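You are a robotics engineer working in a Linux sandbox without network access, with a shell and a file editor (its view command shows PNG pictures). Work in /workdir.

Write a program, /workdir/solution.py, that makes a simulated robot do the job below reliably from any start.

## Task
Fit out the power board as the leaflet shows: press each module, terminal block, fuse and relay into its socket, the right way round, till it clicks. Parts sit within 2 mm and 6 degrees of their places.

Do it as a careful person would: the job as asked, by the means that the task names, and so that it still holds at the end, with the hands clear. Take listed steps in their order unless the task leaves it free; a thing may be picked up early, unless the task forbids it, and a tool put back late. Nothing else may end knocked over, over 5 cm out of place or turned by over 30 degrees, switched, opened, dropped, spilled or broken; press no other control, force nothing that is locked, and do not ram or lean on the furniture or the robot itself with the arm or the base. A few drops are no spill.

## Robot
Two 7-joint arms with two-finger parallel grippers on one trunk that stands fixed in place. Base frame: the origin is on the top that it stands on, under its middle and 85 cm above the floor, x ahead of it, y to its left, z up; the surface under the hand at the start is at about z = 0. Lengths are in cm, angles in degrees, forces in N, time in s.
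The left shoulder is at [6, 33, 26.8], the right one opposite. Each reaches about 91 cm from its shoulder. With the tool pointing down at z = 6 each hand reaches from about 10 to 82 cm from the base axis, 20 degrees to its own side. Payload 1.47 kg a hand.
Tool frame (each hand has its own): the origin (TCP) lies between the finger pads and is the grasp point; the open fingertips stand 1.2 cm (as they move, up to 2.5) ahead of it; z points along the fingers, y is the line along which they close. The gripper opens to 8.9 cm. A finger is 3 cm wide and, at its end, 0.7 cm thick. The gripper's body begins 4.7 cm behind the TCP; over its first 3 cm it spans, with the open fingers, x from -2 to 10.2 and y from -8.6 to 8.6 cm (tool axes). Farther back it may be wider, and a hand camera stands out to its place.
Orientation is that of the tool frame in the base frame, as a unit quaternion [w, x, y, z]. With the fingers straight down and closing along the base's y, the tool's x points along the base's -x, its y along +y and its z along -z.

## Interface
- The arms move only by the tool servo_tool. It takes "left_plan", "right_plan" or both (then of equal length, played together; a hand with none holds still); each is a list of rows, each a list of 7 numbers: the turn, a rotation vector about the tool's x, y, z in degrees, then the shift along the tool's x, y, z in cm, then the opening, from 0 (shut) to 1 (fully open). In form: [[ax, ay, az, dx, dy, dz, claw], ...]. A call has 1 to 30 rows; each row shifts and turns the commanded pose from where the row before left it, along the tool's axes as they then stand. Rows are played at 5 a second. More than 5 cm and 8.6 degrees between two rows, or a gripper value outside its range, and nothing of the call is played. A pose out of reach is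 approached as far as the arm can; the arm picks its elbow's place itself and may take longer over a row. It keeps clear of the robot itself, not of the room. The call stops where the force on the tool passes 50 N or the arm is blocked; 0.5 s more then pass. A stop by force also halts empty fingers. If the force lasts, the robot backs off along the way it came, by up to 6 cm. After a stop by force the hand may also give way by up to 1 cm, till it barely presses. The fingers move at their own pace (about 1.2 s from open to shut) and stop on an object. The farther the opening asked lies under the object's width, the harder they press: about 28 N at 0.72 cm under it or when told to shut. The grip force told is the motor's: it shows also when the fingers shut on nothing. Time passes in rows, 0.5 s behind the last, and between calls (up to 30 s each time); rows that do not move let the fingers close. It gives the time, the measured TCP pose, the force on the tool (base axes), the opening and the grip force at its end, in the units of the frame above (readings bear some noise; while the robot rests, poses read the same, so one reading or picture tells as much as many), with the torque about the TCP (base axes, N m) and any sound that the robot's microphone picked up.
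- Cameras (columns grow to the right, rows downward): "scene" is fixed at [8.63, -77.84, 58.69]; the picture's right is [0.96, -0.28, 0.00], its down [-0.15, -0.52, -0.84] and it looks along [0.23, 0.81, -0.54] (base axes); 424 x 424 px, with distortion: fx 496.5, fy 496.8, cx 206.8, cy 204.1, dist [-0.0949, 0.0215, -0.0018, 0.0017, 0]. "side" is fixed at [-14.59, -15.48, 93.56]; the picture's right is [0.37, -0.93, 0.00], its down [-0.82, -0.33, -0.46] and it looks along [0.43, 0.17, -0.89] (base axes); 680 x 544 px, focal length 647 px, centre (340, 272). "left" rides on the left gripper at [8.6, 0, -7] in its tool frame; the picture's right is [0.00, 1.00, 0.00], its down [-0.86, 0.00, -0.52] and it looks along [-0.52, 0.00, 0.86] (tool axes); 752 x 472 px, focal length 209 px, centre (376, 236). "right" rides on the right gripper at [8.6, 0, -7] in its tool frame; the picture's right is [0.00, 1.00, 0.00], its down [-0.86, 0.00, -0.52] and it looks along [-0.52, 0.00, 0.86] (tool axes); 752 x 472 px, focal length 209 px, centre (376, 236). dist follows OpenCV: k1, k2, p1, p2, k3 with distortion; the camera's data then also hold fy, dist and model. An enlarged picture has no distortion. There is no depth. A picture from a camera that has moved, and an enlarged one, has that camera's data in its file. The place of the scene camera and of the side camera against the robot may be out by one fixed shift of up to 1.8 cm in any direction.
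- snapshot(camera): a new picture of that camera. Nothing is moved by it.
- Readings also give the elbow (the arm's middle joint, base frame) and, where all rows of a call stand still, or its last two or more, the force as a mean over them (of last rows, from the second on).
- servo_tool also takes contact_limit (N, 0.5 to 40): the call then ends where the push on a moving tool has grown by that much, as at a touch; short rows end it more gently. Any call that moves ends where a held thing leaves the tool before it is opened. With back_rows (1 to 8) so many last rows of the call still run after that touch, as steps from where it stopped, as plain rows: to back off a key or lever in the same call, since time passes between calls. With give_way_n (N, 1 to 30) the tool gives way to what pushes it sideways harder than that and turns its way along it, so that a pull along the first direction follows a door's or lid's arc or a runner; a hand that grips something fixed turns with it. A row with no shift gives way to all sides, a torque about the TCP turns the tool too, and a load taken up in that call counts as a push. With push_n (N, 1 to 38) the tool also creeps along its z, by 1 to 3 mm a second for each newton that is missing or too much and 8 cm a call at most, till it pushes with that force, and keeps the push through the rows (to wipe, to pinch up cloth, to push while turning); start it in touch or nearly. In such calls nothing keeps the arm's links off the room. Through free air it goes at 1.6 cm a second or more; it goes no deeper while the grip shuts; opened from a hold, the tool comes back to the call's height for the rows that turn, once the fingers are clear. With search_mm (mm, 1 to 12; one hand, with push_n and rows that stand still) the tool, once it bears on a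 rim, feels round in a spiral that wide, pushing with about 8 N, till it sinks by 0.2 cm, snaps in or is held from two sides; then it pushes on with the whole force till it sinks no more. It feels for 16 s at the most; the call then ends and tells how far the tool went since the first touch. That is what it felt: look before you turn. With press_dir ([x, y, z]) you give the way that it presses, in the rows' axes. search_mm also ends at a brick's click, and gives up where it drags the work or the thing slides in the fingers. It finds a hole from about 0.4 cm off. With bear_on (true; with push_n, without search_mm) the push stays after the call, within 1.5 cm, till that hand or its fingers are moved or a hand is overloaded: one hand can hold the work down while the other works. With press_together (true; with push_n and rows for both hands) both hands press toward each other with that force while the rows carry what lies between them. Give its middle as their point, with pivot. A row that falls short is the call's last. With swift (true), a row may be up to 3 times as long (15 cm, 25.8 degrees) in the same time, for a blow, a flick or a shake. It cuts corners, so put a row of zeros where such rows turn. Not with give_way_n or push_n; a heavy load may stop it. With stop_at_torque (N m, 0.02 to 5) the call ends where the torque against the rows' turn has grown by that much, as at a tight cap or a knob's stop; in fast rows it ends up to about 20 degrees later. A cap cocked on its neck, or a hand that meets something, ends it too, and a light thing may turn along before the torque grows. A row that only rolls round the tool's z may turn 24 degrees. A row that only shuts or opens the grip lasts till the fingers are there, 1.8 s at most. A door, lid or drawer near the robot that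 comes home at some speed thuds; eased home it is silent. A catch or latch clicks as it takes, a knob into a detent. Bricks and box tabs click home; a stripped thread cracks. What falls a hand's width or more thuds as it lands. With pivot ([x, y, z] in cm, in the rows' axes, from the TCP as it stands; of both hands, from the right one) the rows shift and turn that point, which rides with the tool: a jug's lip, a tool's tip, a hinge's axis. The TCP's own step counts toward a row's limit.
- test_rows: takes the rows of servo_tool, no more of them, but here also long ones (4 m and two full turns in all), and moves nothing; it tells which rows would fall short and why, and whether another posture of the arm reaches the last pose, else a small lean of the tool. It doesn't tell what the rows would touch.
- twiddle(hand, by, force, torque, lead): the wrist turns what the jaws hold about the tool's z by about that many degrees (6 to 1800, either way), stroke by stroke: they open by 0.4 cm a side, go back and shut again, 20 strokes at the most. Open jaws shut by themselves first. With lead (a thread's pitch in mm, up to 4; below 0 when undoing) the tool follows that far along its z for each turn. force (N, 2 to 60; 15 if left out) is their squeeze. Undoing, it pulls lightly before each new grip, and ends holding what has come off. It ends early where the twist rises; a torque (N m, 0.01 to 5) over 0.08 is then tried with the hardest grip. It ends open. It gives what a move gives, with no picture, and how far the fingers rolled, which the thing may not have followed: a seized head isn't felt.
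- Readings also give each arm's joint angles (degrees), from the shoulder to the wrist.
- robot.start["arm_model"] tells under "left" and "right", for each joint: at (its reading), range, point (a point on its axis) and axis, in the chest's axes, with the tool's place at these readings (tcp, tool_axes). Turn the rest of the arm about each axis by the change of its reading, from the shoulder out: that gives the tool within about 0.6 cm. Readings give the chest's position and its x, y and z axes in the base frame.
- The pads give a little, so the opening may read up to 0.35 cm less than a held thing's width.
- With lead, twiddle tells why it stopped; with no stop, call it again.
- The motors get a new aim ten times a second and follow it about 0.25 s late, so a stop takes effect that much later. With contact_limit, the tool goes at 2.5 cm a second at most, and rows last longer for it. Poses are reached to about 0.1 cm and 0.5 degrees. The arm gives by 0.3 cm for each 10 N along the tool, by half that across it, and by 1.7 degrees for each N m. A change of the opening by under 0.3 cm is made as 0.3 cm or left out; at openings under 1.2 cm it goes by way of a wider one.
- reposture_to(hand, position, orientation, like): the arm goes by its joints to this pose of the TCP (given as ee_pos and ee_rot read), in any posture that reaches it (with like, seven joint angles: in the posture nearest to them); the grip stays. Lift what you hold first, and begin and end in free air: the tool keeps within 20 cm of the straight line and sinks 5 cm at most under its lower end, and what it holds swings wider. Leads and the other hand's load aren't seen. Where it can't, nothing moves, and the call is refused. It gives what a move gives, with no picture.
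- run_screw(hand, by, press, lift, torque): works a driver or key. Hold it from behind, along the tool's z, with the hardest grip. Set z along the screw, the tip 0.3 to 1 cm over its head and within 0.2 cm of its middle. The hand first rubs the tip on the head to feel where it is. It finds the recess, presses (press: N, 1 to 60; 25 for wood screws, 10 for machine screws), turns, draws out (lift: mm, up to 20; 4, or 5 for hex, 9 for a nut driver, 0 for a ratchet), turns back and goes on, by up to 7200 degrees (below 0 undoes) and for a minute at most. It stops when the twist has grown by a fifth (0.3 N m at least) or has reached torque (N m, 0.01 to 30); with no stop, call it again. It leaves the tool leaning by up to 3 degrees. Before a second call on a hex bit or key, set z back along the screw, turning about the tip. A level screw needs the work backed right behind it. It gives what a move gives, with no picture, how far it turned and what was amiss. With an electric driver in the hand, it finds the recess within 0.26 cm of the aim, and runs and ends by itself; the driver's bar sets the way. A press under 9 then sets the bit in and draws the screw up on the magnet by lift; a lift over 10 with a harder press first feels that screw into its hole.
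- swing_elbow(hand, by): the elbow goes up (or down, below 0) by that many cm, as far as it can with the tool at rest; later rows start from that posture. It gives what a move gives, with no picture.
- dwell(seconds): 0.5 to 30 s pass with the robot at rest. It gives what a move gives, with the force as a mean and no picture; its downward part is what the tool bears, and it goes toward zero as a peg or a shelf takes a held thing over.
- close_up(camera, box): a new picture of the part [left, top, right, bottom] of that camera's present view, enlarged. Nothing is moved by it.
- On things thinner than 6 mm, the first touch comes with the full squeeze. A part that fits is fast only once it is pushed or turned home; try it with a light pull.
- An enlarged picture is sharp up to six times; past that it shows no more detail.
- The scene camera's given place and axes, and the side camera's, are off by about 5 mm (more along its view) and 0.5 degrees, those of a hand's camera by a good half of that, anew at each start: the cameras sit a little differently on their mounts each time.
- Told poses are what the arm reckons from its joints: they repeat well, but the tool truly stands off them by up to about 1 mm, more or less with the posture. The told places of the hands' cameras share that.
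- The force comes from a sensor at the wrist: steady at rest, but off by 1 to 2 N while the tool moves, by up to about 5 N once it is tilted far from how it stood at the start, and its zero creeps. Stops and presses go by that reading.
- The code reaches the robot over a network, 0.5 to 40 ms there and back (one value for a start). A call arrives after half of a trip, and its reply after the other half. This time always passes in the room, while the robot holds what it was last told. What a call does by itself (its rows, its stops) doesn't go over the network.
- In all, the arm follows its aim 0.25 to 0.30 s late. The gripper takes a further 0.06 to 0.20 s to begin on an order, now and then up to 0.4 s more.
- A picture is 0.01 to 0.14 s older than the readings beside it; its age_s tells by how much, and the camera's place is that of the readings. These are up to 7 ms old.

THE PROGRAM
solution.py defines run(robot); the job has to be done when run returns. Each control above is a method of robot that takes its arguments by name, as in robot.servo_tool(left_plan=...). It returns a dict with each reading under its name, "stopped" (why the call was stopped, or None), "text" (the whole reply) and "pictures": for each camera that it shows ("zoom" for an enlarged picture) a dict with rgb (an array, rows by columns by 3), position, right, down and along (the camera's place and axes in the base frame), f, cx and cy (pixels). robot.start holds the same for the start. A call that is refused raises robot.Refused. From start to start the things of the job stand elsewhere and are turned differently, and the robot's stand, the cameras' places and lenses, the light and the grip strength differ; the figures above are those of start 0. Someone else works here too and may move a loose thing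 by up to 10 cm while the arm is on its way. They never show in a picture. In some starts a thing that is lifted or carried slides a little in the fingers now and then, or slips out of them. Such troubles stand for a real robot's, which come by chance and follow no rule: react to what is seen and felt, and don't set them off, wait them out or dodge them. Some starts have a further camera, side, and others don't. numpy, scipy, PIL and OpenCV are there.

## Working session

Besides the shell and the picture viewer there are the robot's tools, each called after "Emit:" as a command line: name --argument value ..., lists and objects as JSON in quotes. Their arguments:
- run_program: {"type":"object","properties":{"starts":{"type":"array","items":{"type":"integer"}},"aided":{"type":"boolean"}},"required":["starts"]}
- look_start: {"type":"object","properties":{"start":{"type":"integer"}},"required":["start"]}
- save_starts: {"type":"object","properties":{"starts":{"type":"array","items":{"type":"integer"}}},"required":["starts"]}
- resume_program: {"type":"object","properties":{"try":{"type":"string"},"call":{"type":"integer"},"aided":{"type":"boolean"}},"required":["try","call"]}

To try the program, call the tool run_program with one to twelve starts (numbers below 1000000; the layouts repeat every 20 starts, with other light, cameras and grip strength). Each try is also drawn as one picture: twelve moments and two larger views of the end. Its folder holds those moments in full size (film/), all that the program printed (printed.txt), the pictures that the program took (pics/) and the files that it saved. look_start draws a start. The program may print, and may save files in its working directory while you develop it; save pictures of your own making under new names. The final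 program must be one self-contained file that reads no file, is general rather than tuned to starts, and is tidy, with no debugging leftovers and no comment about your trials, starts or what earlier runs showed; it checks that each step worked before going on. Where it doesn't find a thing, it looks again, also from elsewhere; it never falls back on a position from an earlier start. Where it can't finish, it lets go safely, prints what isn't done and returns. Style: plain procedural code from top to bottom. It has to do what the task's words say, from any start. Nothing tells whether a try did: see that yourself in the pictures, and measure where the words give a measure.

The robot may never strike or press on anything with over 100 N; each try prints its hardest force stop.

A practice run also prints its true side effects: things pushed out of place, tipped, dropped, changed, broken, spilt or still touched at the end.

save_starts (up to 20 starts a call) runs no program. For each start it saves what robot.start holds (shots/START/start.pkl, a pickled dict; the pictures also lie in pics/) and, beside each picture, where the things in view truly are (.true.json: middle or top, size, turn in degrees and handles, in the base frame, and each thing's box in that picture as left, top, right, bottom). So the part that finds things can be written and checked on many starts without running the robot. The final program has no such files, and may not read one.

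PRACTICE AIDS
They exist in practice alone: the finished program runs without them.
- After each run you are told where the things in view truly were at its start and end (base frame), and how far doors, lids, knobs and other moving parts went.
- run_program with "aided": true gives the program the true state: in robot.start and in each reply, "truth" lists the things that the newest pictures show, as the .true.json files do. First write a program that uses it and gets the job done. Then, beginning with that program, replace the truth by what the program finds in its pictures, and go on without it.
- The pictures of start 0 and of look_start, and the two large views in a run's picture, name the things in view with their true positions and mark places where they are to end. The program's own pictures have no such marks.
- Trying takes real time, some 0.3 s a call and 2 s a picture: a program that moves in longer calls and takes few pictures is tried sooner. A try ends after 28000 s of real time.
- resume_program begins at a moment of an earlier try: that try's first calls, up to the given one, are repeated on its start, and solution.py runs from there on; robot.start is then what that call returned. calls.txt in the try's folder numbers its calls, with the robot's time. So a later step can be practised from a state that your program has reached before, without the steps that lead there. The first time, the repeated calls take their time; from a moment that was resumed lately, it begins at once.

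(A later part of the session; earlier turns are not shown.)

```bash
cd /workdir && cat src/g_board.py src/i_find.py
```

```text
# ---------------------------------------------------------------- finding the board, and how each camera sits on its hand

def chroma(image):
    """Colour without brightness."""
    level = image.mean(-1, keepdims=True)
    return (image - level) / (level + 6)


def top_view(view, height, corner, size, scale):
    """The picture laid onto a level plane (rows along x, columns along y), and where it shows that plane."""
    xs, ys = np.meshgrid(*(corner[k] + np.arange(int(size[k] * scale)) / scale for k in (0, 1)), indexing="ij")
    points = np.stack([xs, ys, np.full(xs.shape, height)], -1)
    coarse = points[::4, ::4]
    unseen = hidden(view, coarse.reshape(-1, 3)).reshape(coarse.shape[:2]).astype(np.uint8)
    unseen = cv2.resize(cv2.dilate(unseen, np.ones((3, 3))), xs.shape[::-1], interpolation=cv2.INTER_NEAREST)
    return sample(view.image, project(view, points)[0]), unseen == 0


def board_in(cell, view):
    """The board's pose in a picture from above and how well the picture confirms it."""
    corner, scale, reach = np.array([-5.0, -60.0]), 3, 42
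    image, seen = top_view(view, -TABLE, corner, (75, 120), scale)
    green = np.where(seen, np.clip(chroma(image) @ [-0.5, 1, -0.5], 0, 0.2) - 0.1, 0).astype(np.float32)
    grid = np.stack([*np.meshgrid(*[np.arange(-reach, reach + 1) / scale] * 2, indexing="ij"), np.full((2 * reach + 1,) * 2, 5.0)], -1)
    box = first_hit(BOARD, grid.reshape(-1, 3), np.broadcast_to([0, 0, -1.0], (grid.size // 3, 3)))[0].reshape(grid.shape[:2])
    rim = (box < 0) & (cv2.dilate((box >= 0).astype(np.uint8), np.ones((11, 11))) > 0)
    pattern = ((box == 0).astype(np.float32) - rim - 0.5 * (box > 0)).astype(np.float32)
    yaws = np.arange(0, 360, 5.0)
    match = np.array([cv2.filter2D(green, -1, cv2.warpAffine(pattern, cv2.getRotationMatrix2D((reach, reach), yaw, 1), pattern.shape),
                                   borderType=cv2.BORDER_CONSTANT) for yaw in yaws])
    fits = []
    for _ in range(3):
        k, row, column = np.unravel_index(match.argmax(), match.shape)
        match[:, max(row - 30, 0):row + 30, max(column - 30, 0):column + 30] = -np.inf
        guess = shift(*corner + np.array([row, column]) / scale, -TABLE) @ turn(z=yaws[k])
        for T in (guess, guess @ turn(z=180)):
            covered = Record(**{**vars(view), "blockers": view.blockers + fitted_covers(cell, T)})
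            fits.append(fit_pose(BOARD, T, [covered], (1, 1, 0.6, 0.3, 0.3, 4), (0.8, 0.5, 0.3, 0.2, 0.1)))
    return max(fits, key=lambda fit: fit[1])


def set_white(arm, view):
    """Takes the camera's colour cast from the bright part of a picture of the bench."""
    colours = view.image[::4, ::4].reshape(-1, 3)
    level = colours.mean(1)
    bright = (level > np.percentile(level, 45)) & (colours.max(1) < 245)
    cast = np.median(colours[bright] / level[bright, None], axis=0)
    arm.white = arm.white * cast
    view.image /= cast


def fitted_covers(cell, board):
    return [(part.kind.model, board @ part.seat) for part in cell.parts if part.fitted]


def board_covers(cell):
    """The board and all that is fitted to it, as things that can hide a part."""
    return [(BOARD, cell.board)] + fitted_covers(cell, cell.board)


def place_board(cell, board, site):
    """Notes where the board is. The site is where it stood at first, and with it all else on the bench."""
    cell.board, cell.site, cell.bench, cell.board_lost = board, site, bench_solids(site, board), False


def find_board(cell):
    """Looks for the board from above, at the start or after it has been moved."""
    arm = cell.arms[0]
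    park(cell, arm.other)
    for x, y in ((28, -6), (28, 8), (26, -20), (34, 0), (20, -8)):
        if visit(cell, arm, [shift(x, y, 28) @ DOWN]):
            settle(cell)
            view = look(cell, arm, (x, y, 0), 24)
            set_white(arm, view)
            board, support = board_in(cell, view)
            if support > 0.42 and cell.site is None:
                return place_board(cell, board, board)
            if support > 0.42:
                view = look(cell, arm, board[:3, 3], 11)
                level = shift(*board[:2, 3], cell.site[2, 3]) @ turn(z=arctan(board[1, 0], board[0, 0]))
                view.blockers += fitted_covers(cell, level)
                return place_board(cell, fit_pose(BOARD, level, [view], (0.5, 0.5, 0, 0, 0, 2), (0.5, 0.3, 0.2, 0.1, 0.05))[0], cell.site)
    raise Setback("the power board is not to be seen")


def board_about(view, guess):
    """The board's pose in a picture by a camera that may sit a good way off its told place, and the support for it."""
    fits = []
    for x, y in sorted(itertools.product((0, 1.1, -1.1, 2.2, -2.2), repeat=2), key=np.linalg.norm):
        fits.append(fit_pose(BOARD, shift(x, y) @ guess, [view], (1, 1, 1, 2, 2, 2), (0.8, 0.6, 0.5, 0.4, 0.3, 0.2, 0.12, 0.06, 0.03)))
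        if fits[-1][1] > 0.55:
            break
    return max(fits, key=lambda fit: fit[1])


def board_sightings(cell, arm):
    """Views of the board from several sides and in unlike postures, each with the board's pose as it shows there."""
    park(cell, arm.other)
    middle, sightings = cell.board[:3, 3], []
    for yaw, sideways, forward, elbow in ((0, 0, 0, 0), (0, 0, 32, 0), (0, 28, -18, -40), (90, 0, 30, 40), (90, 0, -25, 0),
                                          (180, 0, -28, 40), (180, 25, 10, -60)):
        near = reading(cell, arm, "joint angles") + elbow * np.array([1, 0, -1, 0, 0, 0, 0])
        for share, aside in ((1, 0), (1, 35), (0.6, 0), (0.6, 35)):
            axes = turn(z=arm.side * (yaw + aside)) @ DOWN @ turn(x=arm.side * sideways * share) @ turn(y=forward * share)
            if visit(cell, arm, [shift(*middle) @ axes @ shift(*-arm.mount[:3, 3] - [-4, 0, back]) for back in (22, 25)], near, 8, 1.0):
                settle(cell)
                if not sightings:
                    set_white(arm, look(cell, arm, middle, 20))
                view = look(cell, arm, middle, 8)
                board, support = board_about(view, cell.board)
                sightings += [(view, board)] if support > 0.42 else []
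                break
    if len(sightings) < 3:
        raise Setback(f"the {arm.name} camera does not get a clear look at the board")
    return sightings


def calibrate(cell):
    """Learns where the board is, how each camera sits on its hand and how far each joint is off its reading."""
    sightings = [board_sightings(cell, arm) for arm in cell.arms]
    level = shift(*cell.board[:3, 3]) @ turn(z=arctan(cell.board[1, 0], cell.board[0, 0]))
    corners = np.array(list(itertools.product((-5, 5), (-7, 7), (0,))))

    def unpack(x):
        board = shift(*x[:3]) @ level @ turn(z=x[3])
        return board, [(NOMINAL_MOUNT @ shift(*y[:3]) @ turn(*y[3:6]), y[6:]) for y in x[4:].reshape(2, 13)]

    def misses(x):
        board, settings = unpack(x)
        found = [x / ([2, 2, 2, 4] + ([0.4] * 6 + [0.15] * 7) * 2)]
        for arm, (mount, zero), seen in zip(cell.arms, settings, sightings):
            for view, shown in seen:
                lens = Record(eye=true_tool(arm, view.tool, view.joints, zero) @ mount, f=view.f, centre=view.centre)
                pixels, depth = project(lens, carry(board, corners))
                found.append(((pixels - project(view, carry(shown, corners))[0]) * depth[:, None] / view.f / 0.025).ravel())
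        return np.concatenate(found)

    board, settings = unpack(least_squares(misses, np.zeros(30), loss="soft_l1", f_scale=2.0).x)
    place_board(cell, board, board)
    for arm, (mount, zero) in zip(cell.arms, settings):
        arm.mount, arm.zero = mount, zero


# ---------------------------------------------------------------- finding the parts

LOOK_ALIKES = {"black": ("hole",), "yellow": ("gold",)}


def patches(cell, view, paint):
    """Places where a picture from above shows a patch of this paint that is no part of the board or the bench."""
    image = cv2.resize(view.image, None, fx=1 / 3, fy=1 / 3, interpolation=cv2.INTER_AREA)
    origin = view.eye[:3, 3]
    sight = rays(view, 3 * np.stack(np.meshgrid(*map(np.arange, image.shape[1::-1])), -1) + 1)
    scale = view.f / 3 / origin[2]
    known = np.full(image.shape[:2], -1)
    for model, T in [(BOARD, cell.board)] + [(part.kind.model, cell.board @ part.seat) for part in cell.parts if part.fitted]:
        box = first_hit(model, carry(inverse(T), origin), sight.reshape(-1, 3) @ T[:3, :3])[0].reshape(known.shape)
        known = np.where(box >= 0, model.paint[box], known)
    own = np.isin(known, [PAINT_INDEX[name] for name in (paint, *LOOK_ALIKES.get(paint, ()))])
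    level = np.log(image.mean(-1) + 6)
    ring = [np.array([[1, 0, 3.2 * scale * np.cos(a)], [0, 1, 3.2 * scale * np.sin(a)]]) for a in np.arange(12) * np.pi / 6]
    around = np.sort([cv2.warpAffine(cv2.blur(level, (5, 5)), way, level.shape[::-1], borderMode=cv2.BORDER_REPLICATE) for way in ring], axis=0)
    if paint == "black":
        evidence = np.clip(around[4] - level - 0.2, 0, 2) ** 2 * (np.linalg.norm(chroma(image), axis=-1) < 0.3)
    else:
        evidence = np.clip(paint_evidence(image)[PAINT_INDEX[paint]] + 0.3, 0, 1)
    if paint == "green":
        evidence[(cv2.dilate((known >= 0).astype(np.uint8), np.ones((7, 7))) > 0) & (level < around[6] + 0.25)] = 0
    evidence[cv2.dilate(own.astype(np.uint8), np.ones((5, 5))) > 0] = 0
    smooth = cv2.GaussianBlur(evidence.astype(np.float32), (0, 0), (1.0 if paint == "black" else 0.6) * scale)
    rows, columns = np.nonzero((smooth == cv2.dilate(smooth, np.ones((int(2.5 * scale) | 1,) * 2))) & (smooth > 0.07))
    found = []
    for row, column in sorted(zip(rows, columns), key=lambda place: -smooth[place]):
        way = sight[row, column] / sight[row, column, 2]
        place = origin + way * (1.5 - origin[2])
        place = origin + way * (ground(cell, place[None])[0] + (2.0 if paint == "black" else 0.7) - origin[2])
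        line = np.c_[origin + way * (np.arange(3.5, 20)[:, None] - origin[2]), np.zeros(17)]
        if place[0] > -4 and gaps(line, np.concatenate([cell.bench, cell.stand])).min() > 0 and not hidden(view, place[None] + [0, 0, 0.5])[0]:
            found.append(place)
    return found[:5]


def middle_of(thing):
    return carry(thing.pose, thing.kind.middle)


def bench_view(cell, arm, target, half):
    view = look(cell, arm, target, half)
    view.blockers.append((COVER, cell.site))
    return view


def wanted(cell, kind):
    return sum(part.kind is kind and not part.fitted for part in cell.parts)


def rank(cell, thing):
    """The board is full of things that look like parts, so what seems to lie on it comes last."""
    return thing.score * (0.4 if on_board(cell, middle_of(thing)) else 1)


def scan(cell, y, yaw, kind_on_board=None):
    """Looks down on the strip of the bench about y and notes the loose parts there."""
    arm = cell.arms[int(y > 0)]
    park(cell, arm.other)
    upright = turn(z=arm.side * yaw) @ DOWN @ turn(y=8)
    if not visit(cell, arm, [shift(x, y, 35) @ upright @ shift(*-arm.mount[:3, 3]) for x in (13 + yaw / 20, 16, 19, 23)], worst=8):
        return
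    settle(cell)
    found = [thing for thing in cell.loose if abs(middle_of(thing)[1] - y) > 12]
    for x in (10, cell.board[0, 3] + 2):
        view = bench_view(cell, arm, (x, y, 0), 11.5 if yaw % 180 == 0 else 15)
        for kind in KINDS:
            for place in patches(cell, view, kind.paint) if wanted(cell, kind) else ():
                if kind is kind_on_board or not on_board(cell, place):
                    found.append(pose_in(cell, kind, [view], place, 1.6 if kind is RELAY else 0.9))
    cell.loose = []
    for thing in sorted(found, key=lambda thing: -rank(cell, thing)):
        room = [np.linalg.norm((middle_of(thing) - middle_of(other))[:2]) - 0.7 * max(thing.kind.radius, other.kind.radius) for other in cell.loose]
        if thing.score > thing.kind.sure / 4 and min(room, default=1) > 0:
            cell.loose.append(thing)


def next_viewpoint(cell, target, sights, slant):
    """Takes a camera to where it sees target from a new side. Returns its arm, or None."""
    options = []
    for arm, bearing in itertools.product(cell.arms, range(0, 360, 30)):
        sight = (turn(z=bearing) @ turn(y=-slant))[:3, :3] @ [0, 0, -1]
        line = np.c_[target - sight * np.arange(4.0, 20)[:, None], np.zeros(16)]
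        novelty = min([np.degrees(np.arccos(min(sight @ other, 1))) for other in sights], default=60)
        if novelty > 25 and gaps(line, np.concatenate([cell.bench, cell.stand])).min() > 1:
            poses = viewing_poses(arm, target, bearing, slant, 20)
            costs = [effort(arm, postures_for(arm, T), reading(cell, arm, "joint angles")).min(initial=99) for T in poses]
            options.append((min(costs) - 0.08 * min(novelty, 55) + 2 * (not parked(cell, arm.other)), arm, poses))
    for _, arm, poses in sorted(options, key=lambda option: option[0])[:8]:
        park(cell, arm.other)
        if visit(cell, arm, poses, worst=8, gap=TRAVEL_GAP):
            settle(cell)
            return arm
    return None


def at_rest(cell, kind, T):
    """The pose with the small errors taken out that would have the part tilt on level ground, or float over it."""
    faces = kind.rests_on @ T[:3, :3].T
    tilt = np.degrees(np.cross(faces[faces[:, 2].argmin()], [0, 0, -1]))
    middle = shift(*carry(T, kind.middle))
    for guess in ([middle @ turn(*tilt) @ inverse(middle) @ T] if faces[:, 2].min() < -0.997 else []) + [T]:
        corners = carry(guess, kind.corners)
        afloat = corners[:, 2] - ground(cell, corners)
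        if abs(afloat.min()) < 0.2 and (guess is T or (afloat < afloat.min() + 0.02).sum() > 2):
            return shift(z=-afloat.min()) @ guess
    return T


def inspect(cell, thing):
    """Looks at a loose part from several sides till it is plain what it is and how it lies. Returns that, or None."""
    cell.loose = [other for other in cell.loose if other is not thing]
    target, views, best = middle_of(thing), [], None
    for slant in (35, 35, 50, 55, 50):
        arm = next_viewpoint(cell, target, [unit(target - view.eye[:3, 3]) for view in views], slant)
        if arm is None:
            continue
        views.append(bench_view(cell, arm, target, thing.kind.radius + 1.8))
        views[-1].blockers += board_covers(cell)
        if len(views) > 1:
            best = max((pose_in(cell, kind, views, target, 0.9) for kind in KINDS if kind.paint == thing.kind.paint and wanted(cell, kind)),
                       key=lambda found: found.score)
            if best.merit < 0.1 or best.merit > 0.2 and best.lead > 2:
                break
    if best is None or best.merit < 0.2:
        return None
    best.pose, best.score = at_rest(cell, best.kind, best.pose), best.score / len(views)
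    cell.loose.append(best)
    return best


def find(cell, part, afresh):
    """Finds a loose part of the right kind, looking first where it was last seen. Returns it with its pose, or None."""
    kind, middle = part.kind, cell.board[1, 3]
    strips = sorted(middle + np.array([-30, -11, 11, 30]), key=lambda strip: abs(strip - part.last_seen))
    plan = [(part.last_seen, 0, kind if abs(part.last_seen - middle) < 10 else None)]
    plan += [(strip, 0, None) for strip in strips if abs(strip - part.last_seen) > 4] + [(middle, 0, kind)]
    plan += [(middle + offset, 90, kind) for offset in (0, -20, 20, -40, 40, -58)]
    tried = []
    for strip in plan if afresh else [None] + plan:
        if strip:
            scan(cell, *strip)
        for thing in sorted([thing for thing in cell.loose if thing.kind.paint == kind.paint],
                            key=lambda thing: (thing.kind is not kind, -rank(cell, thing)))[:3]:
            doubtful = thing.kind is not kind or thing.score < kind.sure
            if not (doubtful and strip in [None] + plan[:4]) and all(np.linalg.norm(middle_of(thing) - place) > 1.5 for place in tried):
                tried += [middle_of(thing)] if strip else []
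                found = inspect(cell, thing)
                if found and found.kind is kind:
                    part.last_seen = middle_of(found)[1]
                    return found
    return None
```

```bash
cd /workdir && cat src/h_search.py
```

```text
# ---------------------------------------------------------------- working out a part's pose from pictures

MAP_SCALE, MAP_HALF, BINS = 24, 4.5, 12
MAP_SIZE = int(2 * MAP_HALF * MAP_SCALE)
SQUARE_TURNS = Rotation.create_group("O").as_matrix()
SIGHTS = np.array([[np.cos(2.39996 * k) * np.sqrt(1 - z * z), np.sin(2.39996 * k) * np.sqrt(1 - z * z), z]
                   for k, z in enumerate(np.linspace(-0.997, 0.997, 300))])


def describe(name, blocks, paint, handles, cut, top, overlap=0.0):
    """All that is known beforehand about one kind of part.

    handles are the boxes by which it can be gripped, each with the axis that the fingers close along. When it passes from
    hand to hand, the second hand gets what is above the height cut. top is the height at which it is pressed from above.
    overlap is how far the fingertips can reach down beside its socket. A score of sure in one picture leaves little doubt.
    """
    model = build_model(blocks)
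    low, high = model.low.min(0), model.high.max(0)
    corners = np.array([[(b.low, b.high)[side][axis] for axis, side in enumerate(sides)]
                        for b in blocks for sides in itertools.product((0, 1), repeat=3)])
    hull, middle, body = ConvexHull(corners), (low + high) / 2, (model.low[0] + model.high[0]) / 2
    normals, offsets = hull.equations[:, :3], hull.equations[:, 3]
    radius = np.linalg.norm(corners - middle, axis=1).max()
    feet = body - normals * (normals @ body + offsets)[:, None]
    return Record(name=name, blocks=blocks, model=model, solids=solids_of(blocks), paint=paint, middle=middle, body=body, pins=-low[2],
                  corners=corners[hull.vertices], radius=radius, sure=max(3.0, 1.05 * radius ** 2), templates=None,
                  rests_on=normals[(feet @ normals.T + offsets).max(1) < 1e-3], handles=handles, cut=cut, top=top, overlap=overlap,
                  either_way="fuse" in name)


def paint_evidence(image):
    """For each pixel and paint, from -1 to 1, how much the pixel's colour speaks for that paint rather than for the bench."""
    tint, level = chroma(image), image.mean(-1)
    strength = np.linalg.norm(tint, axis=-1)
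    shade = np.log((level + 6) / (np.percentile(level, 70) + 6))
    plain = np.clip(1.6 - strength / 0.2, -1, 0)
    layers = []
    for name, colour in PAINTS.items():
        wanted = chroma(np.array(colour, float))
        if name in ("black", "hole"):
            layers.append(np.clip(-0.5 - 0.8 * shade, -0.5, 0.5) + plain)
        elif name == "white":
            layers.append(np.clip(0.6 + shade, -1, 0.4) + plain)
        elif np.linalg.norm(wanted) < 0.1:
            layers.append(plain)
        else:
            along = tint @ unit(wanted)
            astray = np.sqrt(np.maximum(strength ** 2 - along ** 2, 0))
            layers.append(np.clip((along - 1.3 * astray) / np.linalg.norm(wanted) * 5 - (2.5 if name == "yellow" else 1.6), -1, 1))
    return np.array(layers, np.float32)


def edge_evidence(image):
    """For each pixel and direction, from 0 to 1, how clearly an edge runs that way."""
    logged = np.log(image + 8)
    dx, dy = (cv2.Sobel(logged, cv2.CV_32F, k, 1 - k, scale=1 / 8) for k in (1, 0))
    angles = np.arange(BINS, dtype=np.float32) * np.pi / BINS
    slopes = np.array([abs(dy * np.cos(a) - dx * np.sin(a)).max(-1) for a in angles])
    steepest = slopes.max(0) + 1e-6
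    return steepest ** 2 / (steepest ** 2 + max(0.03, 3 * np.median(steepest)) ** 2) * (slopes / steepest) ** 10


def evidence_about(view, target):
    """A view turned to face target, with its evidence for edges and paints in three degrees of sharpness."""
    origin = view.eye[:3, 3]
    distance, ahead = np.linalg.norm(target - origin), unit(target - origin)
    right = unit(np.cross(view.eye[:3, 1], ahead))
    lens = Record(eye=pose(np.array([right, np.cross(ahead, right), ahead]).T, origin), f=MAP_SCALE * distance,
                  centre=np.full(2, MAP_SIZE / 2), view=view)
    steps = np.arange(2 * MAP_SIZE) / 2 - 0.25
    points = origin + distance * rays(lens, np.stack(np.meshgrid(steps, steps), -1))
    lens.image = cv2.resize(sample(view.image, project(view, points)[0]), (MAP_SIZE, MAP_SIZE), interpolation=cv2.INTER_AREA)
    edges, paints = edge_evidence(lens.image), paint_evidence(lens.image)
    lens.maps = []
    for slack in (5, 2, 0.8):
        disc = cv2.getStructuringElement(cv2.MORPH_ELLIPSE, (2 * int(slack) + 1,) * 2)
        spread = np.array([cv2.GaussianBlur(cv2.dilate(layer, disc), (0, 0), 0.7 * slack) for layer in edges])
        blurred = np.array([cv2.GaussianBlur(layer, (0, 0), 0.6 * slack) for layer in paints])
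        maps = np.concatenate([spread - 0.25 - 0.5 * spread.mean(0), blurred])
        maps[:, [0, -1]] = maps[:, :, [0, -1]] = -0.3
        lens.maps.append(maps.astype(np.float32))
    return lens


def allow_for_cover(lens, height):
    """Where something known would hide a part that lies at this height, a lack of evidence does not count in the rough search."""
    origin, steps = lens.eye[:3, 3], np.arange(2, MAP_SIZE, 4)
    sight = rays(lens, np.stack(np.meshgrid(steps, steps), -1)).reshape(-1, 3)
    covered = hidden(lens.view, origin + sight * (height - origin[2]) / sight[:, 2:]).reshape(len(steps), -1).repeat(4, 0).repeat(4, 1)
    lens.maps[:2] = [np.where(covered, np.maximum(maps, 0), maps) for maps in lens.maps[:2]]
    return lens


def template(kind, eye, count=None):
    """Points on a part as seen from eye: place, way along the edge (none inside a face), paint and weight."""
    point, along, _, inner, _ = silhouette(kind.model, eye)
    ahead = unit(kind.middle - eye)
    length = 0.12 * np.linalg.norm(np.cross(along, ahead), axis=1) * np.where(inner == PAINT_INDEX["gold"], 0.3, 1)
    right = unit(np.cross(ahead, [0.3, 0.5, 0.8]))
    steps = np.linspace(-kind.radius, kind.radius, 26 if count else 60)
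    sight = kind.middle - eye + (steps[:, None, None] * right + steps[:, None] * np.cross(ahead, right)).reshape(-1, 3)
    box, reach = first_hit(kind.model, eye, sight)
    met = box >= 0
    area = np.full(met.sum(), (steps[1] - steps[0]) ** 2 * 1.4)
    rows = [np.c_[point, along, inner, length], np.c_[eye + sight[met] * reach[met, None], 0 * sight[met], kind.model.paint[box[met]], area]]
    if count:
        for k, some in enumerate(rows):
            total = some[:, 7].cumsum()
            rows[k] = some[np.searchsorted(total, (np.arange(count) + 0.5) / count * total[-1])]
            rows[k][:, 7] = total[-1] / count
    return np.concatenate(rows).astype(np.float32)


def match(lens, sharpness, rows, turns, origins):
    """What each template row adds to the score, for many poses at once."""
    axes = (turns.transpose(0, 2, 1) @ lens.eye[:3, :3]).astype(np.float32)
    q = rows[..., :3] @ axes + ((origins - lens.eye[:3, 3]) @ lens.eye[:3, :3]).astype(np.float32)[:, None]
    way = rows[..., 3:6] @ axes
    column, row = (np.clip(np.float32(lens.f) * q[..., k] / q[..., 2] + (MAP_SIZE / 2 + 0.5), 0, MAP_SIZE - 1).astype(np.int32) for k in (0, 1))
    direction = (np.arctan2(way[..., 1], way[..., 0]) * (BINS / np.pi) + (BINS + 0.5)).astype(np.int32) % BINS
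    layer = np.where(rows[..., 3:6].any(-1), direction, BINS + rows[..., 6].astype(np.int32))
    return lens.maps[sharpness].ravel()[(layer * MAP_SIZE + row) * MAP_SIZE + column] * rows[..., 7]


def rough_scores(kind, lenses, sharpness, turns, middles):
    if kind.templates is None:
        kind.templates = np.array([template(kind, kind.middle + 22 * sight, 40) for sight in SIGHTS])
    scores = np.zeros(len(turns))
    for first in range(0, len(turns), 1000):
        some = slice(first, first + 1000)
        for lens in lenses:
            sight = np.einsum("nj,njk->nk", lens.eye[:3, 3] - middles[some], turns[some])
            rows = kind.templates[(sight @ SIGHTS.T).argmax(1)]
            scores[some] += match(lens, sharpness, rows, turns[some], middles[some] - turns[some] @ kind.middle).sum(1)
    return scores


def shown_rows(kind, lens, T):
    rows = template(kind, carry(inverse(T), lens.eye[:3, 3]))
    return rows[~hidden(lens.view, carry(T, rows[:, :3]))]


def exact_score(kind, lens, T):
    """How well a view bears out a pose: in all, by the edges alone, and the length of those edges."""
    rows = shown_rows(kind, lens, T)
    gains, edges = match(lens, 2, rows[None], T[None, :3, :3], T[None, :3, 3])[0], rows[:, 3:6].any(1)
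    return gains.sum(), gains[edges].sum(), rows[edges, 7].sum()


def on_board(cell, points, margin=0.3):
    return (abs(carry(inverse(cell.board), points)[..., :2]) < np.add((5.9, 9.2), margin)).all(-1)


def ground(cell, points):
    """The height of whatever a loose part would lie on at these points."""
    above = carry(inverse(cell.site), points * [1, 1, 0] + [0, 0, 20])
    height = 20 - first_hit(GROUND, above, np.broadcast_to([0, 0, -1.0], above.shape))[1]
    return np.where(on_board(cell, points, 0), cell.board[2, 3], height)


def climb(cell, kind, lenses, turns, middles):
    """Improves many guesses side by side, dropping the poorer ones as the evidence gets sharper."""
    for sharpness, keep, angle, step in ((0, 400, 10, 0.2), (0, 250, 8, 0.15), (0, 150, 6, 0.12), (1, 100, 5, 0.09), (1, 60, 4, 0.07),
                                         (1, 40, 3, 0.05), (1, 40, 2, 0.03)):
        best = np.argsort(-rough_scores(kind, lenses, sharpness, turns, middles))[:keep]
        shake = cell.random.normal(size=(len(best), 16, 6)) * (np.arange(16) > 0)[:, None] * cell.random.uniform(0.3, 1.3, (len(best), 16, 1))
        turns = Rotation.from_rotvec(shake[..., :3].reshape(-1, 3) * angle, degrees=True).as_matrix() @ turns[best].repeat(16, 0)
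        middles = middles[best].repeat(16, 0) + shake[..., 3:].reshape(-1, 3) * step
        scores = rough_scores(kind, lenses, sharpness, turns, middles).reshape(-1, 16)
        best = (scores.argmax(1) + 16 * np.arange(len(scores)))[np.argsort(-scores.max(1))]
        turns, middles = turns[best], middles[best]
    return [pose(rot, middle - rot @ kind.middle) for rot, middle in zip(turns, middles)]


def alike(kind, A, B):
    distance, angle = apart(A @ shift(*kind.middle), B @ shift(*kind.middle))
    return distance < 0.4 and (angle < 20 or kind.either_way and apart(A @ turn(z=180), B)[1] < 20)


def aligned(kind, view, T):
    """The view shifted by the little that its arm's reading is off, so that it shows the part at T."""
    seen, _ = fit_pose(kind.model, T, [view], (0.03, 0.03, 0.03, 0, 0, 0), (0.12, 0.08, 0.05, 0.03))
    return Record(**{**vars(view), "eye": shift(*T[:3, 3] - seen[:3, 3]) @ view.eye})


def pose_in(cell, kind, views, target, radius):
    """The likeliest pose of a part that lies within radius of target, how well it fits, and its lead over other poses."""
    count = int(8000 + 8000 * radius ** 2)
    lying = np.concatenate([[np.eye(3)] * 12, SQUARE_TURNS])[cell.random.integers(36, size=count)]
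    lying[::4] = Rotation.random(len(lying[::4]), random_state=cell.random).as_matrix()
    turns = about_z(cell.random.uniform(0, 360, count)) @ lying
    middles = target + cell.random.uniform(-radius, radius, (count, 3))
    middles[:, 2] = ground(cell, middles) - (turns[:, 2] @ (kind.corners - kind.middle).T).min(1)
    lenses = [allow_for_cover(evidence_about(view, target), middles[:, 2].min()) for view in views]
    return best_of(cell, kind, views, lenses, distinct(kind, climb(cell, kind, lenses, turns, middles), 3))


def best_of(cell, kind, views, lenses, guesses):
    """Weighs the guesses, and the first one's look-alikes, against each other."""
    twins = [guesses[0] @ shift(*kind.body) @ pose(rot) @ shift(*-kind.body) for rot in SQUARE_TURNS]
    rivals = np.array(twins + guesses)
    rivals = distinct(kind, climb(cell, kind, lenses, rivals[:, :3, :3], rivals[:, :3, :3] @ kind.middle + rivals[:, :3, 3]), 5)
    depth = 0.2 if len(views) > 1 else 0.03
    fits = []
    for T in rivals:
        if len(views) > 1 and not fits:
            views = [aligned(kind, view, T) for view in views]
            lenses = [evidence_about(view, carry(T, kind.middle)) for view in views]
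        T = fit_pose(kind.model, T, views, (0.2, 0.2, depth, 6, 6, 6))[0]
        fits.append((*np.sum([exact_score(kind, lens, T) for lens in lenses], axis=0), T))
    score, by_edges, length, best = max(fits, key=lambda fit: fit[0])
    second = max([other for other, _, _, T in fits if not alike(kind, T, best)], default=0)
    return Record(kind=kind, pose=best, score=score, lead=score - second, merit=min(by_edges, score) / max(length, 4 * len(views)))


def track(cell, kind, views, T, spreads, axes=np.eye(3)):
    """Finds a part again close to T, and tells how well the last view shows it there.

    Each of spreads is a way in which the part may have moved, the likeliest first: how far along the axes and how much
    about them. It counts as having stayed, or as having moved in the likelier way, unless another pose is clearly better.
    """
    frame, spreads, best = pose(axes, carry(T, kind.middle)), np.array(spreads, float), None
    lenses = [evidence_about(view, frame[:3, 3]) for view in views]
    terms = [(kind.model, view, lambda x: nudged(T, x, frame)) for view in views]
    for spread in [0 * spreads[0], *spreads]:
        x = np.zeros(6)
        for sharpness, narrowing in ((0, 1.3), (0, 0.7), (1, 0.5), (1, 0.25), (2, 0.12), (2, 0.06)) * int(spread.any()):
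            tries = x + cell.random.normal(size=(500, 6)) * spread * narrowing * (np.arange(500) > 0)[:, None]
            turns = Rotation.from_rotvec(tries[:, 3:] @ axes.T, degrees=True).as_matrix() @ T[:3, :3]
            origins = frame[:3, 3] + tries[:, :3] @ axes.T - turns @ kind.middle
            scores = -0.06 * ((tries / (spread + 1e-9)) ** 2).sum(1)
            for lens in lenses:
                rows = shown_rows(kind, lens, nudged(T, x, frame))
                scores += match(lens, sharpness, rows[None, rows[:, 3:6].any(1)], turns, origins).sum(1)
            x = tries[scores.argmax()]
        found = nudged(T, fit_edges(terms, x, np.minimum(spreads.max(0), [0.03] * 3 + [1] * 3), (0.06, 0.04, 0.03, 0.015))[0], frame)
        _, by_edges, length = np.array([exact_score(kind, lens, found) for lens in lenses]).T
        if best is None or by_edges.sum() > best[0] + 0.12 + 0.09 * abs(best[0]):
            best = by_edges.sum(), found, by_edges[-1] / max(length[-1], 2)
    return best[1:]


def distinct(kind, poses, count):
    kept = []
    for T in poses:
        if len(kept) < count and not any(alike(kind, T, other) for other in kept):
            kept.append(T)
    return kept


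GROUND = build_model([block(150, 150, (-9, TABLE), "bench", edges=False), block(9.1, 25, (-9, MAT_TOP), "bench", edges=False),
                      block(about(-4.8, 0.3), about(17.8, 6.3), (-9, FOAM_TOP - 0.65), "bench")], 3)
COVER = build_model([block(9.0, 24.9, (-9, MAT_TOP - 0.15), "bench"), block(about(-4.8, 0.75), about(17.8, 6.25), (-9, FOAM_TOP - 0.05), "bench")], 9)
CONTROLLER = describe("controller module", controller_blocks(), "blue",
                      [(1, block(1.9, 0.905, (0, 0.41), None)), (0, block((-2.07, 2.15), 0.9, (0.25, 0.45), None))], -0.1, 0.525, 0.18)
DRIVER = describe("driver module", driver_blocks(), "purple",
                  [(0, block(0.455, 0.45, (0.5, 1.4), None)), (1, block(0.455, 0.45, (0.5, 1.4), None)),
                   (0, block(1.185, 0.785, (0.25, 0.41), None)), (1, block(1.0, 0.785, (0.2, 0.41), None))], 0.82, 1.4)
TERMINALS = {poles: describe(f"{size} terminal block", terminal_blocks(poles), "green",
                             [(axis, terminal_blocks(poles)[0]) for axis in (0, 1)], 0.6, 1.21) for poles, size in ((4, "large"), (2, "small"))}
FUSES = {colour: describe(f"{colour} blade fuse", fuse_blocks(colour), colour,
                          [(0, block(0.25, 0.93, (0, 1.235), None)), (1, block(0.22, 0.93, (0, 1.235), None))], 0.78, 1.235) for colour in FUSE_SEATS}
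RELAY = describe("plug-in relay", relay_blocks(), "black", [(axis, relay_blocks()[0]) for axis in (0, 1)], 1.3, 2.49)
KINDS = [CONTROLLER, DRIVER, *TERMINALS.values(), *FUSES.values(), RELAY]


def parts_list():
    """What goes where, in the leaflet's order."""
    places = [(CONTROLLER, CONTROLLER_SEAT), (DRIVER, DRIVER_SEAT)] + [(TERMINALS[poles], TERMINAL_SEATS[poles]) for poles in TERMINALS]
    places += [(FUSES[colour], seat) for colour, seat in FUSE_SEATS.items()] + [(RELAY, seat) for seat in RELAY_SEATS]
    return [Record(kind=kind, seat=shift(*seat), fitted=False, shifted=False) for kind, seat in places]
```

```bash
cd /workdir && cat src/j_plan.py
```

```text
# ---------------------------------------------------------------- choosing grips

LEANS = (0, 3, -3, 8, -8, 15, -15, 25, -25, 35, -35, 45, -45)


def reach_along(origins, direction, solids):
    """How far parallel rays get before they meet one of the solids, which count as sharp boxes or, with no core, as balls."""
    axes, half = solids[:, :9].reshape(-1, 3, 3), solids[:, 12:15] + solids[:, 15:]
    local = (origins @ axes.transpose(1, 0, 2).reshape(3, -1)).reshape(len(origins), -1, 3) - np.einsum("nj,njk->nk", solids[:, 9:12], axes)
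    slope = direction @ axes
    slope = np.where(abs(slope) < 1e-9, 1e-9, slope)
    a, b = (-half - local) / slope, (half - local) / slope
    near, far = np.minimum(a, b).max(-1), np.maximum(a, b).min(-1)
    for k in np.flatnonzero(~solids[:, 12:15].any(1)):
        middle = -local[:, k] @ slope[k]
        squared = solids[k, 15] ** 2 - (local[:, k] ** 2).sum(1) + middle ** 2
        half_chord = np.sign(squared) * np.sqrt(abs(squared))
        near[:, k], far[:, k] = middle - half_chord, middle + half_chord
    return np.where((near <= far) & (far > 0), near, np.inf).min(1)


def grips_along(handle, frame, obstacles, play):
    """The best grips on a handle with the tool turned as frame, in the part's frame. Each goes as deep as the obstacles allow."""
    low, high = np.array(handle.low), np.array(handle.high)
    closing = abs(frame[:3, 1]) > 0.5
    width = (high - low)[closing][0]
    spans = [[0.0] if shut else np.linspace(-0.5, 0.5, 17)[1::2] * size for shut, size in zip(closing, high - low)]
    face = np.array(list(itertools.product(*spans))) @ frame[:3, :3]
    frame = pose(frame[:3, :3], (low + high) / 2)
    xs = np.arange(-90, 91) * 0.05

    def room(lanes, half_width):
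        starts = np.array(list(itertools.product(xs, np.outer([1, -1], width / 2 + lanes).ravel(), [-6.0])))
        depths = reach_along(carry(frame, starts), frame[:3, 2], obstacles).reshape(len(xs), -1).min(1) - 6
        return minimum_filter1d(depths, 2 * half_width + 1)

    limit = np.minimum(room(np.linspace(0.05, play + 0.82, 6), 32), room(np.linspace(play + 1, play + 1.5, 3), 20) + 0.55)
    tips = np.minimum(limit, min(face[:, 2].max() + 0.5, face[:, 2].min() + 2.0))
    inside = np.minimum(tips[:, None] - 0.1 - face[:, 2], 1.5 - abs(face[:, 0] - xs[:, None]))
    hold = np.clip(inside / 0.4, 0, 1).mean(1) * np.prod((high - low)[~closing])
    firmness = hold / (hold + 0.12) - 0.01 * abs(xs) - 0.05 * (play < 0.5)
    best = [k for k in np.argsort(-firmness) if firmness[k] > 0.07]
    best = best[:1] + [k for k in best if abs(k - best[0]) > 10][:1]
    return [Record(pose=frame @ shift(xs[k], 0, tips[k] - fingertip(width)), width=width, opening=max(width + 2 * play, 1.3),
                   firmness=firmness[k]) for k in best]


def close_to(point, solids):
    return solids[[gaps(np.array([[*point, 0]]), solid[None], 9)[0] < 7 for solid in solids]]


def grips_on(kind, toward, obstacles, leans):
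    """Grips that come from about the direction toward; all in the part's frame."""
    obstacles, found = close_to(kind.middle, np.concatenate([obstacles, kind.solids])), []
    for (axis, handle), lean in itertools.product(kind.handles, leans):
        closing = np.eye(3)[axis]
        if abs(toward @ closing) < 0.7:
            approach = unit(toward - toward @ closing * closing)
            frame = pose(np.array([np.cross(closing, approach), closing, approach]).T) @ turn(y=lean)
            for play in (0.6, 0.25):
                found += grips_along(handle, frame, obstacles, play)
    found += [Record(**{**vars(grip), "pose": grip.pose @ turn(z=180)}) for grip in found]
    return sorted(found, key=lambda grip: -grip.firmness + 0.1 * (1 - grip.pose[:3, 2] @ toward))


def others_than(cell, thing):
    """The other loose parts. Of what looks like parts, only as many count as are still to be fitted."""
    others = []
    for paint in PAINTS:
        likely = sorted((other for other in cell.loose if other.kind.paint == paint), key=lambda other: -rank(cell, other))
        count = sum(wanted(cell, kind) for kind in KINDS if kind.paint == paint)
        others += [other for other in likely[:count] if other is not thing and rank(cell, other) > 0.7 * other.kind.sure]
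    return others


def solids_around(cell, thing):
    """Everything on the bench but thing."""
    return np.concatenate([fixed_solids(cell)] + [placed(other.pose, other.kind.solids) for other in others_than(cell, thing)])


def finger_obstacles(cell, thing):
    """What the fingers have to keep out of around a loose part, in the part's frame."""
    return placed(inverse(thing.pose), close_to(middle_of(thing), np.concatenate([solids_around(cell, thing), cell.berth])))


def backed_off(T):
    """The place on the tool's line of approach where it is clear of all that lies on the bench."""
    return T @ shift(z=-7.5 / max(-T[2, 2], 0.6))


def cost_at(cell, arm, T, opening, solids):
    """How awkward it is for an arm to bring its hand in to T, and the posture that it does it in."""
    shape, limits = hand_shape(round(opening, 1)), np.concatenate([solids, cell.stand, arm.other.at_rest])
    postures = postures_for(arm, T)
    postures = postures[awkwardness(arm, postures) < 9]
    if not len(postures) or not len(postures_for(arm, backed_off(T))):
        return np.inf, None
    room = min(gaps(moved(T @ shift(z=-back), shape.body), limits).min() for back in (0, 4, 8))
    berth = min(gaps(moved(T, shape.tips), cell.berth).min(), gaps(moved(T, shape.body), cell.berth).min() - 0.4)
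    if room < 0.4 or berth < -0.15 or gaps(moved(T, shape.tips), cell.stand).min() < 0.3:
        return np.inf, None
    clearance = arm_gaps(arm, postures, limits)
    costs = awkwardness(arm, postures) + np.where(clearance > TRAVEL_GAP, 0.6 * (4 - clearance), np.inf)
    failures = sum(who is arm and np.all(np.less(apart(T, where), (3, 20))) for who, where in cell.failed)
    return costs.min() + 1.5 * max(0, 2 - room) + 4 * max(0, 0.5 - berth) + 6 * failures, postures[costs.argmin()]


def seats_of(cell, part):
    """The poses in which a part sits right: a fuse goes in either way round."""
    return [cell.board @ part.seat @ turn(z=yaw) for yaw in ((0, 180) if part.kind.either_way else (0,))]


def cost_of_fitting(cell, arm, part, grip):
    return min(cost_at(cell, arm, seat @ grip.pose, grip.opening, fixed_solids(cell))[0] for seat in seats_of(cell, part))


def socket_solids(cell, part):
    """What the fingers meet around a part's socket, in the part's frame."""
    return placed(inverse(cell.board @ part.seat @ shift(z=part.kind.overlap - 0.1)), fixed_solids(cell))


def tried_before(cell, T):
    """How often fingers have set out for just this place in vain, whichever hand it was and whichever way round."""
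    return sum(np.linalg.norm(T[:3, 3] - where[:3, 3]) < 0.7 and abs((T * where)[:3, 1:3].sum(0)).min() > 0.97 for _, where in cell.failed)


def pickups(cell, thing, grips, count):
    """The handiest ways for either arm to take these grips on a loose part, the best first."""
    solids, found = solids_around(cell, thing), []
    for grip in sorted(grips[:900], key=lambda grip: tried_before(cell, thing.pose @ grip.pose)):
        T = thing.pose @ grip.pose
        if len(found) < count and T[2, 2] < -0.6:
            for arm in cell.arms:
                cost, posture = cost_at(cell, arm, T, grip.opening, solids)
                if cost < np.inf:
                    cost += 4 * (1 + T[2, 2]) - 30 * grip.firmness + 8 * tried_before(cell, T)
                    found.append(Record(arm=arm, grip=grip, posture=posture, cost=cost, taking=None))
    return sorted(found, key=lambda pickup: pickup.cost)


def plan_direct(cell, part, thing):
    """One hand takes the part so that it can also put it in."""
    obstacles = np.concatenate([finger_obstacles(cell, thing), socket_solids(cell, part)])
    grips = grips_on(part.kind, np.array([0, 0, -1.0]), obstacles, (0, 10, -10, 20, -20, 30, -30))
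    for grip in grips:
        grip.firmness -= 1.5 * (1 + grip.pose[2, 2])
    options = pickups(cell, thing, sorted([grip for grip in grips if grip.firmness > 0.25], key=lambda grip: -grip.firmness), 16)
    for option in options:
        option.cost += cost_of_fitting(cell, option.arm, part, option.grip)
    return min((option for option in options if option.cost < np.inf), key=lambda option: option.cost, default=None)


def taking_grips(cell, part):
    """The grips with which the second hand takes a part over."""
    below = solids_of([block(9, 9, (-9, part.kind.cut), None)])
    grips = grips_on(part.kind, np.array([0, 0, -1.0]), np.concatenate([socket_solids(cell, part), below]), (0,))
    return [grip for grip in grips if grip.firmness > max(0.4, grips[0].firmness - 0.2) and abs(grip.pose[:2, 3]).max() < 0.1
            and grip.opening > grip.width + 1]


def finger_space(grip, margin):
    """The room that the fingers need to come in to a grip and to close, in the part's frame."""
    tip, blocks = max(fingertip(grip.width), fingertip(grip.opening)) + margin, []
    for side, (half, thick, back) in itertools.product((1, -1), ((1.6, 0.72, 0), (0.9, 1.4, 0.65))):
        blocks.append(block(half + margin, (side * grip.width / 2, side * (grip.opening / 2 + thick + margin)), (tip - 9, tip - back), None))
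    return solids_of(blocks, grip.pose)


def plan_meeting(cell, giver, giving, taking):
    """Where the part is to be held so that both arms get at it, and their postures there."""
    taker, arms, grips = giver.other, (giver, giver.other), (giving, taking)
    shapes = [hand_shape(round(grip.opening, 1)) for grip in grips]
    if min(gaps(moved(grips[k].pose, shapes[k].body), placed(grips[1 - k].pose, shapes[1 - k].solids)).min() for k in (0, 1)) < 0.4:
        return None
    across = unit(taking.pose[:3, 2] - giving.pose[:3, 2]) * giver.side
    up = -taking.pose[:3, 2] - giving.pose[:3, 2] + [1e-3, 2e-3, 0]
    up = unit(up - up @ across * across)
    level = pose(np.array([np.cross(across, up), across, up]))
    solids, options = surroundings(cell, giver, False), []
    for _ in range(450):
        place = cell.random.uniform((18, -22, 8), (40, 22, 26))
        T = shift(*place) @ turn(z=cell.random.uniform(-50, 50)) @ turn(*cell.random.uniform(-1, 1, 2) * (30, 45)) @ level
        if min(gaps(moved(T @ grip.pose, shape.coarse), solids).min() for grip, shape in zip(grips, shapes)) > 2:
            costs = [awkwardness(arm, postures_for(arm, T @ grip.pose @ shift(z=-3))).min(initial=99) for arm, grip in zip(arms, grips)]
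            options.append((sum(costs) + 0.4 * place[2] + 1.5 * on_board(cell, place), T))
    for cost, T in sorted(options, key=lambda option: option[0])[:8]:
        first, _ = free_postures(giver, T @ giving.pose, solids, np.zeros(7))
        if len(first):
            first = first[awkwardness(giver, first).argmin()]
            both = np.concatenate([solids, arm_solids(giver, first, giving.opening)])
            second = [free_postures(taker, T @ taking.pose @ shift(z=-back), both, np.zeros(7))[0] for back in (0, 7)]
            if cost < 27 and all(map(len, second)):
                return Record(pose=T, cost=cost, postures=(first, second[0][awkwardness(taker, second[0]).argmin()]))
    return None


def plan_handover(cell, part, thing, least_firmness):
    """One hand takes the part by its lower half, and the other takes it from there the right way up."""
    around, down, options = finger_obstacles(cell, thing), -thing.pose[2, :3], []
    for taking in taking_grips(cell, part):
        grips = grips_on(part.kind, down, np.concatenate([around, finger_space(taking, 0.07)]), LEANS)
        for option in pickups(cell, thing, [grip for grip in grips if grip.firmness > least_firmness], 12):
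            spread = np.degrees(np.arccos(np.clip(option.grip.pose[:3, 2] @ taking.pose[:3, 2], -1, 1)))
            option.cost += cost_of_fitting(cell, option.arm.other, part, taking) - 15 * taking.firmness + 0.08 * max(0, spread - 100)
            option.taking = taking
            options.append(option)
    planned = []
    for option in sorted(options, key=lambda option: option.cost)[:14]:
        option.meeting = option.cost < np.inf and len(planned) < 4 and plan_meeting(cell, option.arm, option.grip, option.taking)
        planned += [option] if option.meeting else []
    return min(planned, key=lambda option: option.cost + option.meeting.cost, default=None)


def room_about(cell, place, solids):
    """How far from a place on the bench there is room for the fingers all round; close by, the bench also has to be level."""
    radii = np.arange(0.5, 10.1, 0.5)
    funnel = np.array([[(r * np.cos(a), r * np.sin(a), max(0.3, r - 4.7), 0) for a in np.arange(24) * np.pi / 12] for r in radii]) + [*place, 0]
    level = abs(ground(cell, funnel[..., :3].reshape(-1, 3)) - place[2]).reshape(len(radii), -1) < 0.05
    return 0.5 * np.cumprod((gaps(funnel, solids) > 0.25).all(1) & (level.all(1) | (radii > 3))).sum()


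def free_spots(cell, near):
    """Level places on the bench with room for the fingers all round; the roomiest and those close to near first."""
    solids, spots = np.concatenate([solids_around(cell, None), cell.stand]), []
    places = carry(cell.site, [(x, y, 0) for x in np.arange(-14, 5.0) for y in np.arange(-34, 35.0)])
    places[:, 2] = ground(cell, places)
    for place in places[(places[:, 0] > 17) & ~on_board(cell, places, 2) & (np.linalg.norm((places - near)[:, :2], axis=1) > 4)]:
        room = room_about(cell, place, solids)
        if room >= 3:
            headroom = gaps(np.array([[*place + [0, 0, 14], 0]]), solids, 11)[0]
            spots.append((np.linalg.norm(place[:2] - near[:2]) - 2.5 * headroom - 25 * np.sqrt(room), place))
    spaced = []
    for _, place in sorted(spots, key=lambda spot: spot[0]):
        spaced += [place] if all(np.linalg.norm(place - other) > 2.9 for other in spaced) else []
    return spaced


def plan_pinch(cell, thing):
    """A way to lift a part that lies awkwardly: the fingers close level, if need be across its corners."""
    kind, around, grips = thing.kind, finger_obstacles(cell, thing), []
    flattest = thing.pose[:2, abs(thing.pose[2, :3]).argmin()]
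    for yaw in arctan(flattest[1], flattest[0]) + np.arange(0, 180, 10):
        level = shift(*carry(thing.pose, kind.body)) @ turn(z=yaw)
        x, y, z = carry(inverse(level) @ thing.pose, kind.corners).T
        handle = block(0.45, (y.min(), y.max()), (z.min(), min(z.max(), 0.3)), None)
        askew = np.degrees(np.arccos(min(abs(level[:3, 1] @ thing.pose[:3, :3]).max(), 1)))
        for lean, play in itertools.product(LEANS, (0.6, 0.25)):
            for grip in grips_along(handle, DOWN @ turn(y=lean), placed(inverse(level) @ thing.pose, around), play):
                firmness = grip.firmness - 0.006 * askew
                grips += [Record(**{**vars(grip), "pose": inverse(thing.pose) @ level @ grip.pose @ turn(z=flip), "firmness": firmness})
                          for flip in (0, 180) if grip.firmness > 0.2]
    return next(iter(pickups(cell, thing, sorted(grips, key=lambda grip: -grip.firmness), 16)), None)


def in_the_way(cell, thing):
    """The nearest of the fewest neighbours without which a part could be pinched, or None."""
    distances = [(np.linalg.norm(middle_of(other) - middle_of(thing)), other) for other in others_than(cell, thing)]
    near = [other for distance, other in sorted(distances, key=lambda pair: pair[0])[:3] if distance < 12]
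    for some in [some for count in (1, 2, 3) for some in itertools.combinations(near, count)]:
        rest = [other for other in cell.loose if all(other is not gone for gone in some)]
        if plan_pinch(Record(**{**vars(cell), "loose": rest}), thing):
            return some[0]
    return None


def ways_out(cell, thing):
    """Straight ways along the bench that bring a part farther into the open without its running into anything, the best first."""
    solids, middle = np.concatenate([solids_around(cell, thing), cell.stand]), middle_of(thing)
    corners = carry(thing.pose, thing.kind.corners)
    points = np.c_[(corners[:, None] + corners).reshape(-1, 3) / 2 + [0, 0, 0.1], np.zeros(len(corners) ** 2)]
    least, floor = np.minimum(gaps(points, solids), 0.15) - 0.08, ground(cell, corners).min()

    def openness(way):
        place = np.array([*(middle + way)[:2], ground(cell, (middle + way)[None])[0]])
        above = np.array([[*place + [0, 0, height], 0] for height in (8, 14)])
        headroom = gaps(above, np.concatenate([solids, cell.berth]), 8).sum()
        return 2 * np.sqrt(room_about(cell, place, solids)) + 0.5 * headroom - 0.15 * np.linalg.norm(way)

    ways = []
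    for bearing in np.radians(np.arange(0, 360, 15)):
        for way in np.outer(np.arange(0.5, 6.1, 0.5), [np.cos(bearing), np.sin(bearing), 0]):
            if (gaps(points + [*way, 0], solids) < least).any():
                break
            if round(np.linalg.norm(way), 1) in (2, 4, 6) and abs(ground(cell, corners + way) - floor).max() < 0.05:
                ways.append((openness(way), way))
    return [way for value, way in sorted(ways, key=lambda option: -option[0]) if value > openness(np.zeros(3)) + 0.5]


def touches_on(thing, way, solids):
    """Poses for the shut fingertips on a part's top that stay clear of the solids along a way, as grips; the best first."""
    own, body, tips = placed(thing.pose, thing.kind.solids), carry(thing.pose, thing.kind.body), hand_shape(0.0).tips
    steps = np.outer(np.linspace(0, 1, 7), [*way, 0])
    spots = np.array([body + [x, y, 3] for x, y in itertools.product(np.arange(-3, 4) * 0.2, repeat=2)])
    spots[:, 2] -= reach_along(spots, np.array([0, 0, -1.0]), own)
    spots = spots[spots[:, 2] > body[2]]
    firmness = 0.52 - 0.2 * np.linalg.norm((spots - body)[:, :2], axis=1) - 0.3 * (spots[:, 2].max() - spots[:, 2])
    grips = []
    for yaw, lean in itertools.product(range(0, 360, 15), (0, 20, -20, 35, -35, 50, -50)):
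        for k in np.argsort(-firmness):
            T = shift(*spots[k]) @ turn(z=yaw) @ DOWN @ turn(y=lean) @ shift(1.5 * np.sign(lean), 0, -fingertip(0))
            if all(gaps(moved(T, tips) + step, solids, 0.5).min() > 0.12 for step in steps) and gaps(moved(T, tips), own).min() > -0.15:
                grips.append(Record(pose=inverse(thing.pose) @ T, width=0, opening=0, firmness=firmness[k] - 0.1 * (1 + T[2, 2])))
                break
    return sorted(grips, key=lambda grip: -grip.firmness)


def plan_drag(cell, thing):
    """A way to slide a part into the open with the shut fingertips pressed on its top."""
    solids = solids_around(cell, thing)
    for way in ways_out(cell, thing)[:8]:
        for option in pickups(cell, thing, touches_on(thing, way, np.concatenate([solids, cell.stand, cell.berth])), 16):
            if cost_at(cell, option.arm, shift(*way) @ thing.pose @ option.grip.pose, 0, solids)[0] < np.inf:
                option.way = way
                return option
    return None
```

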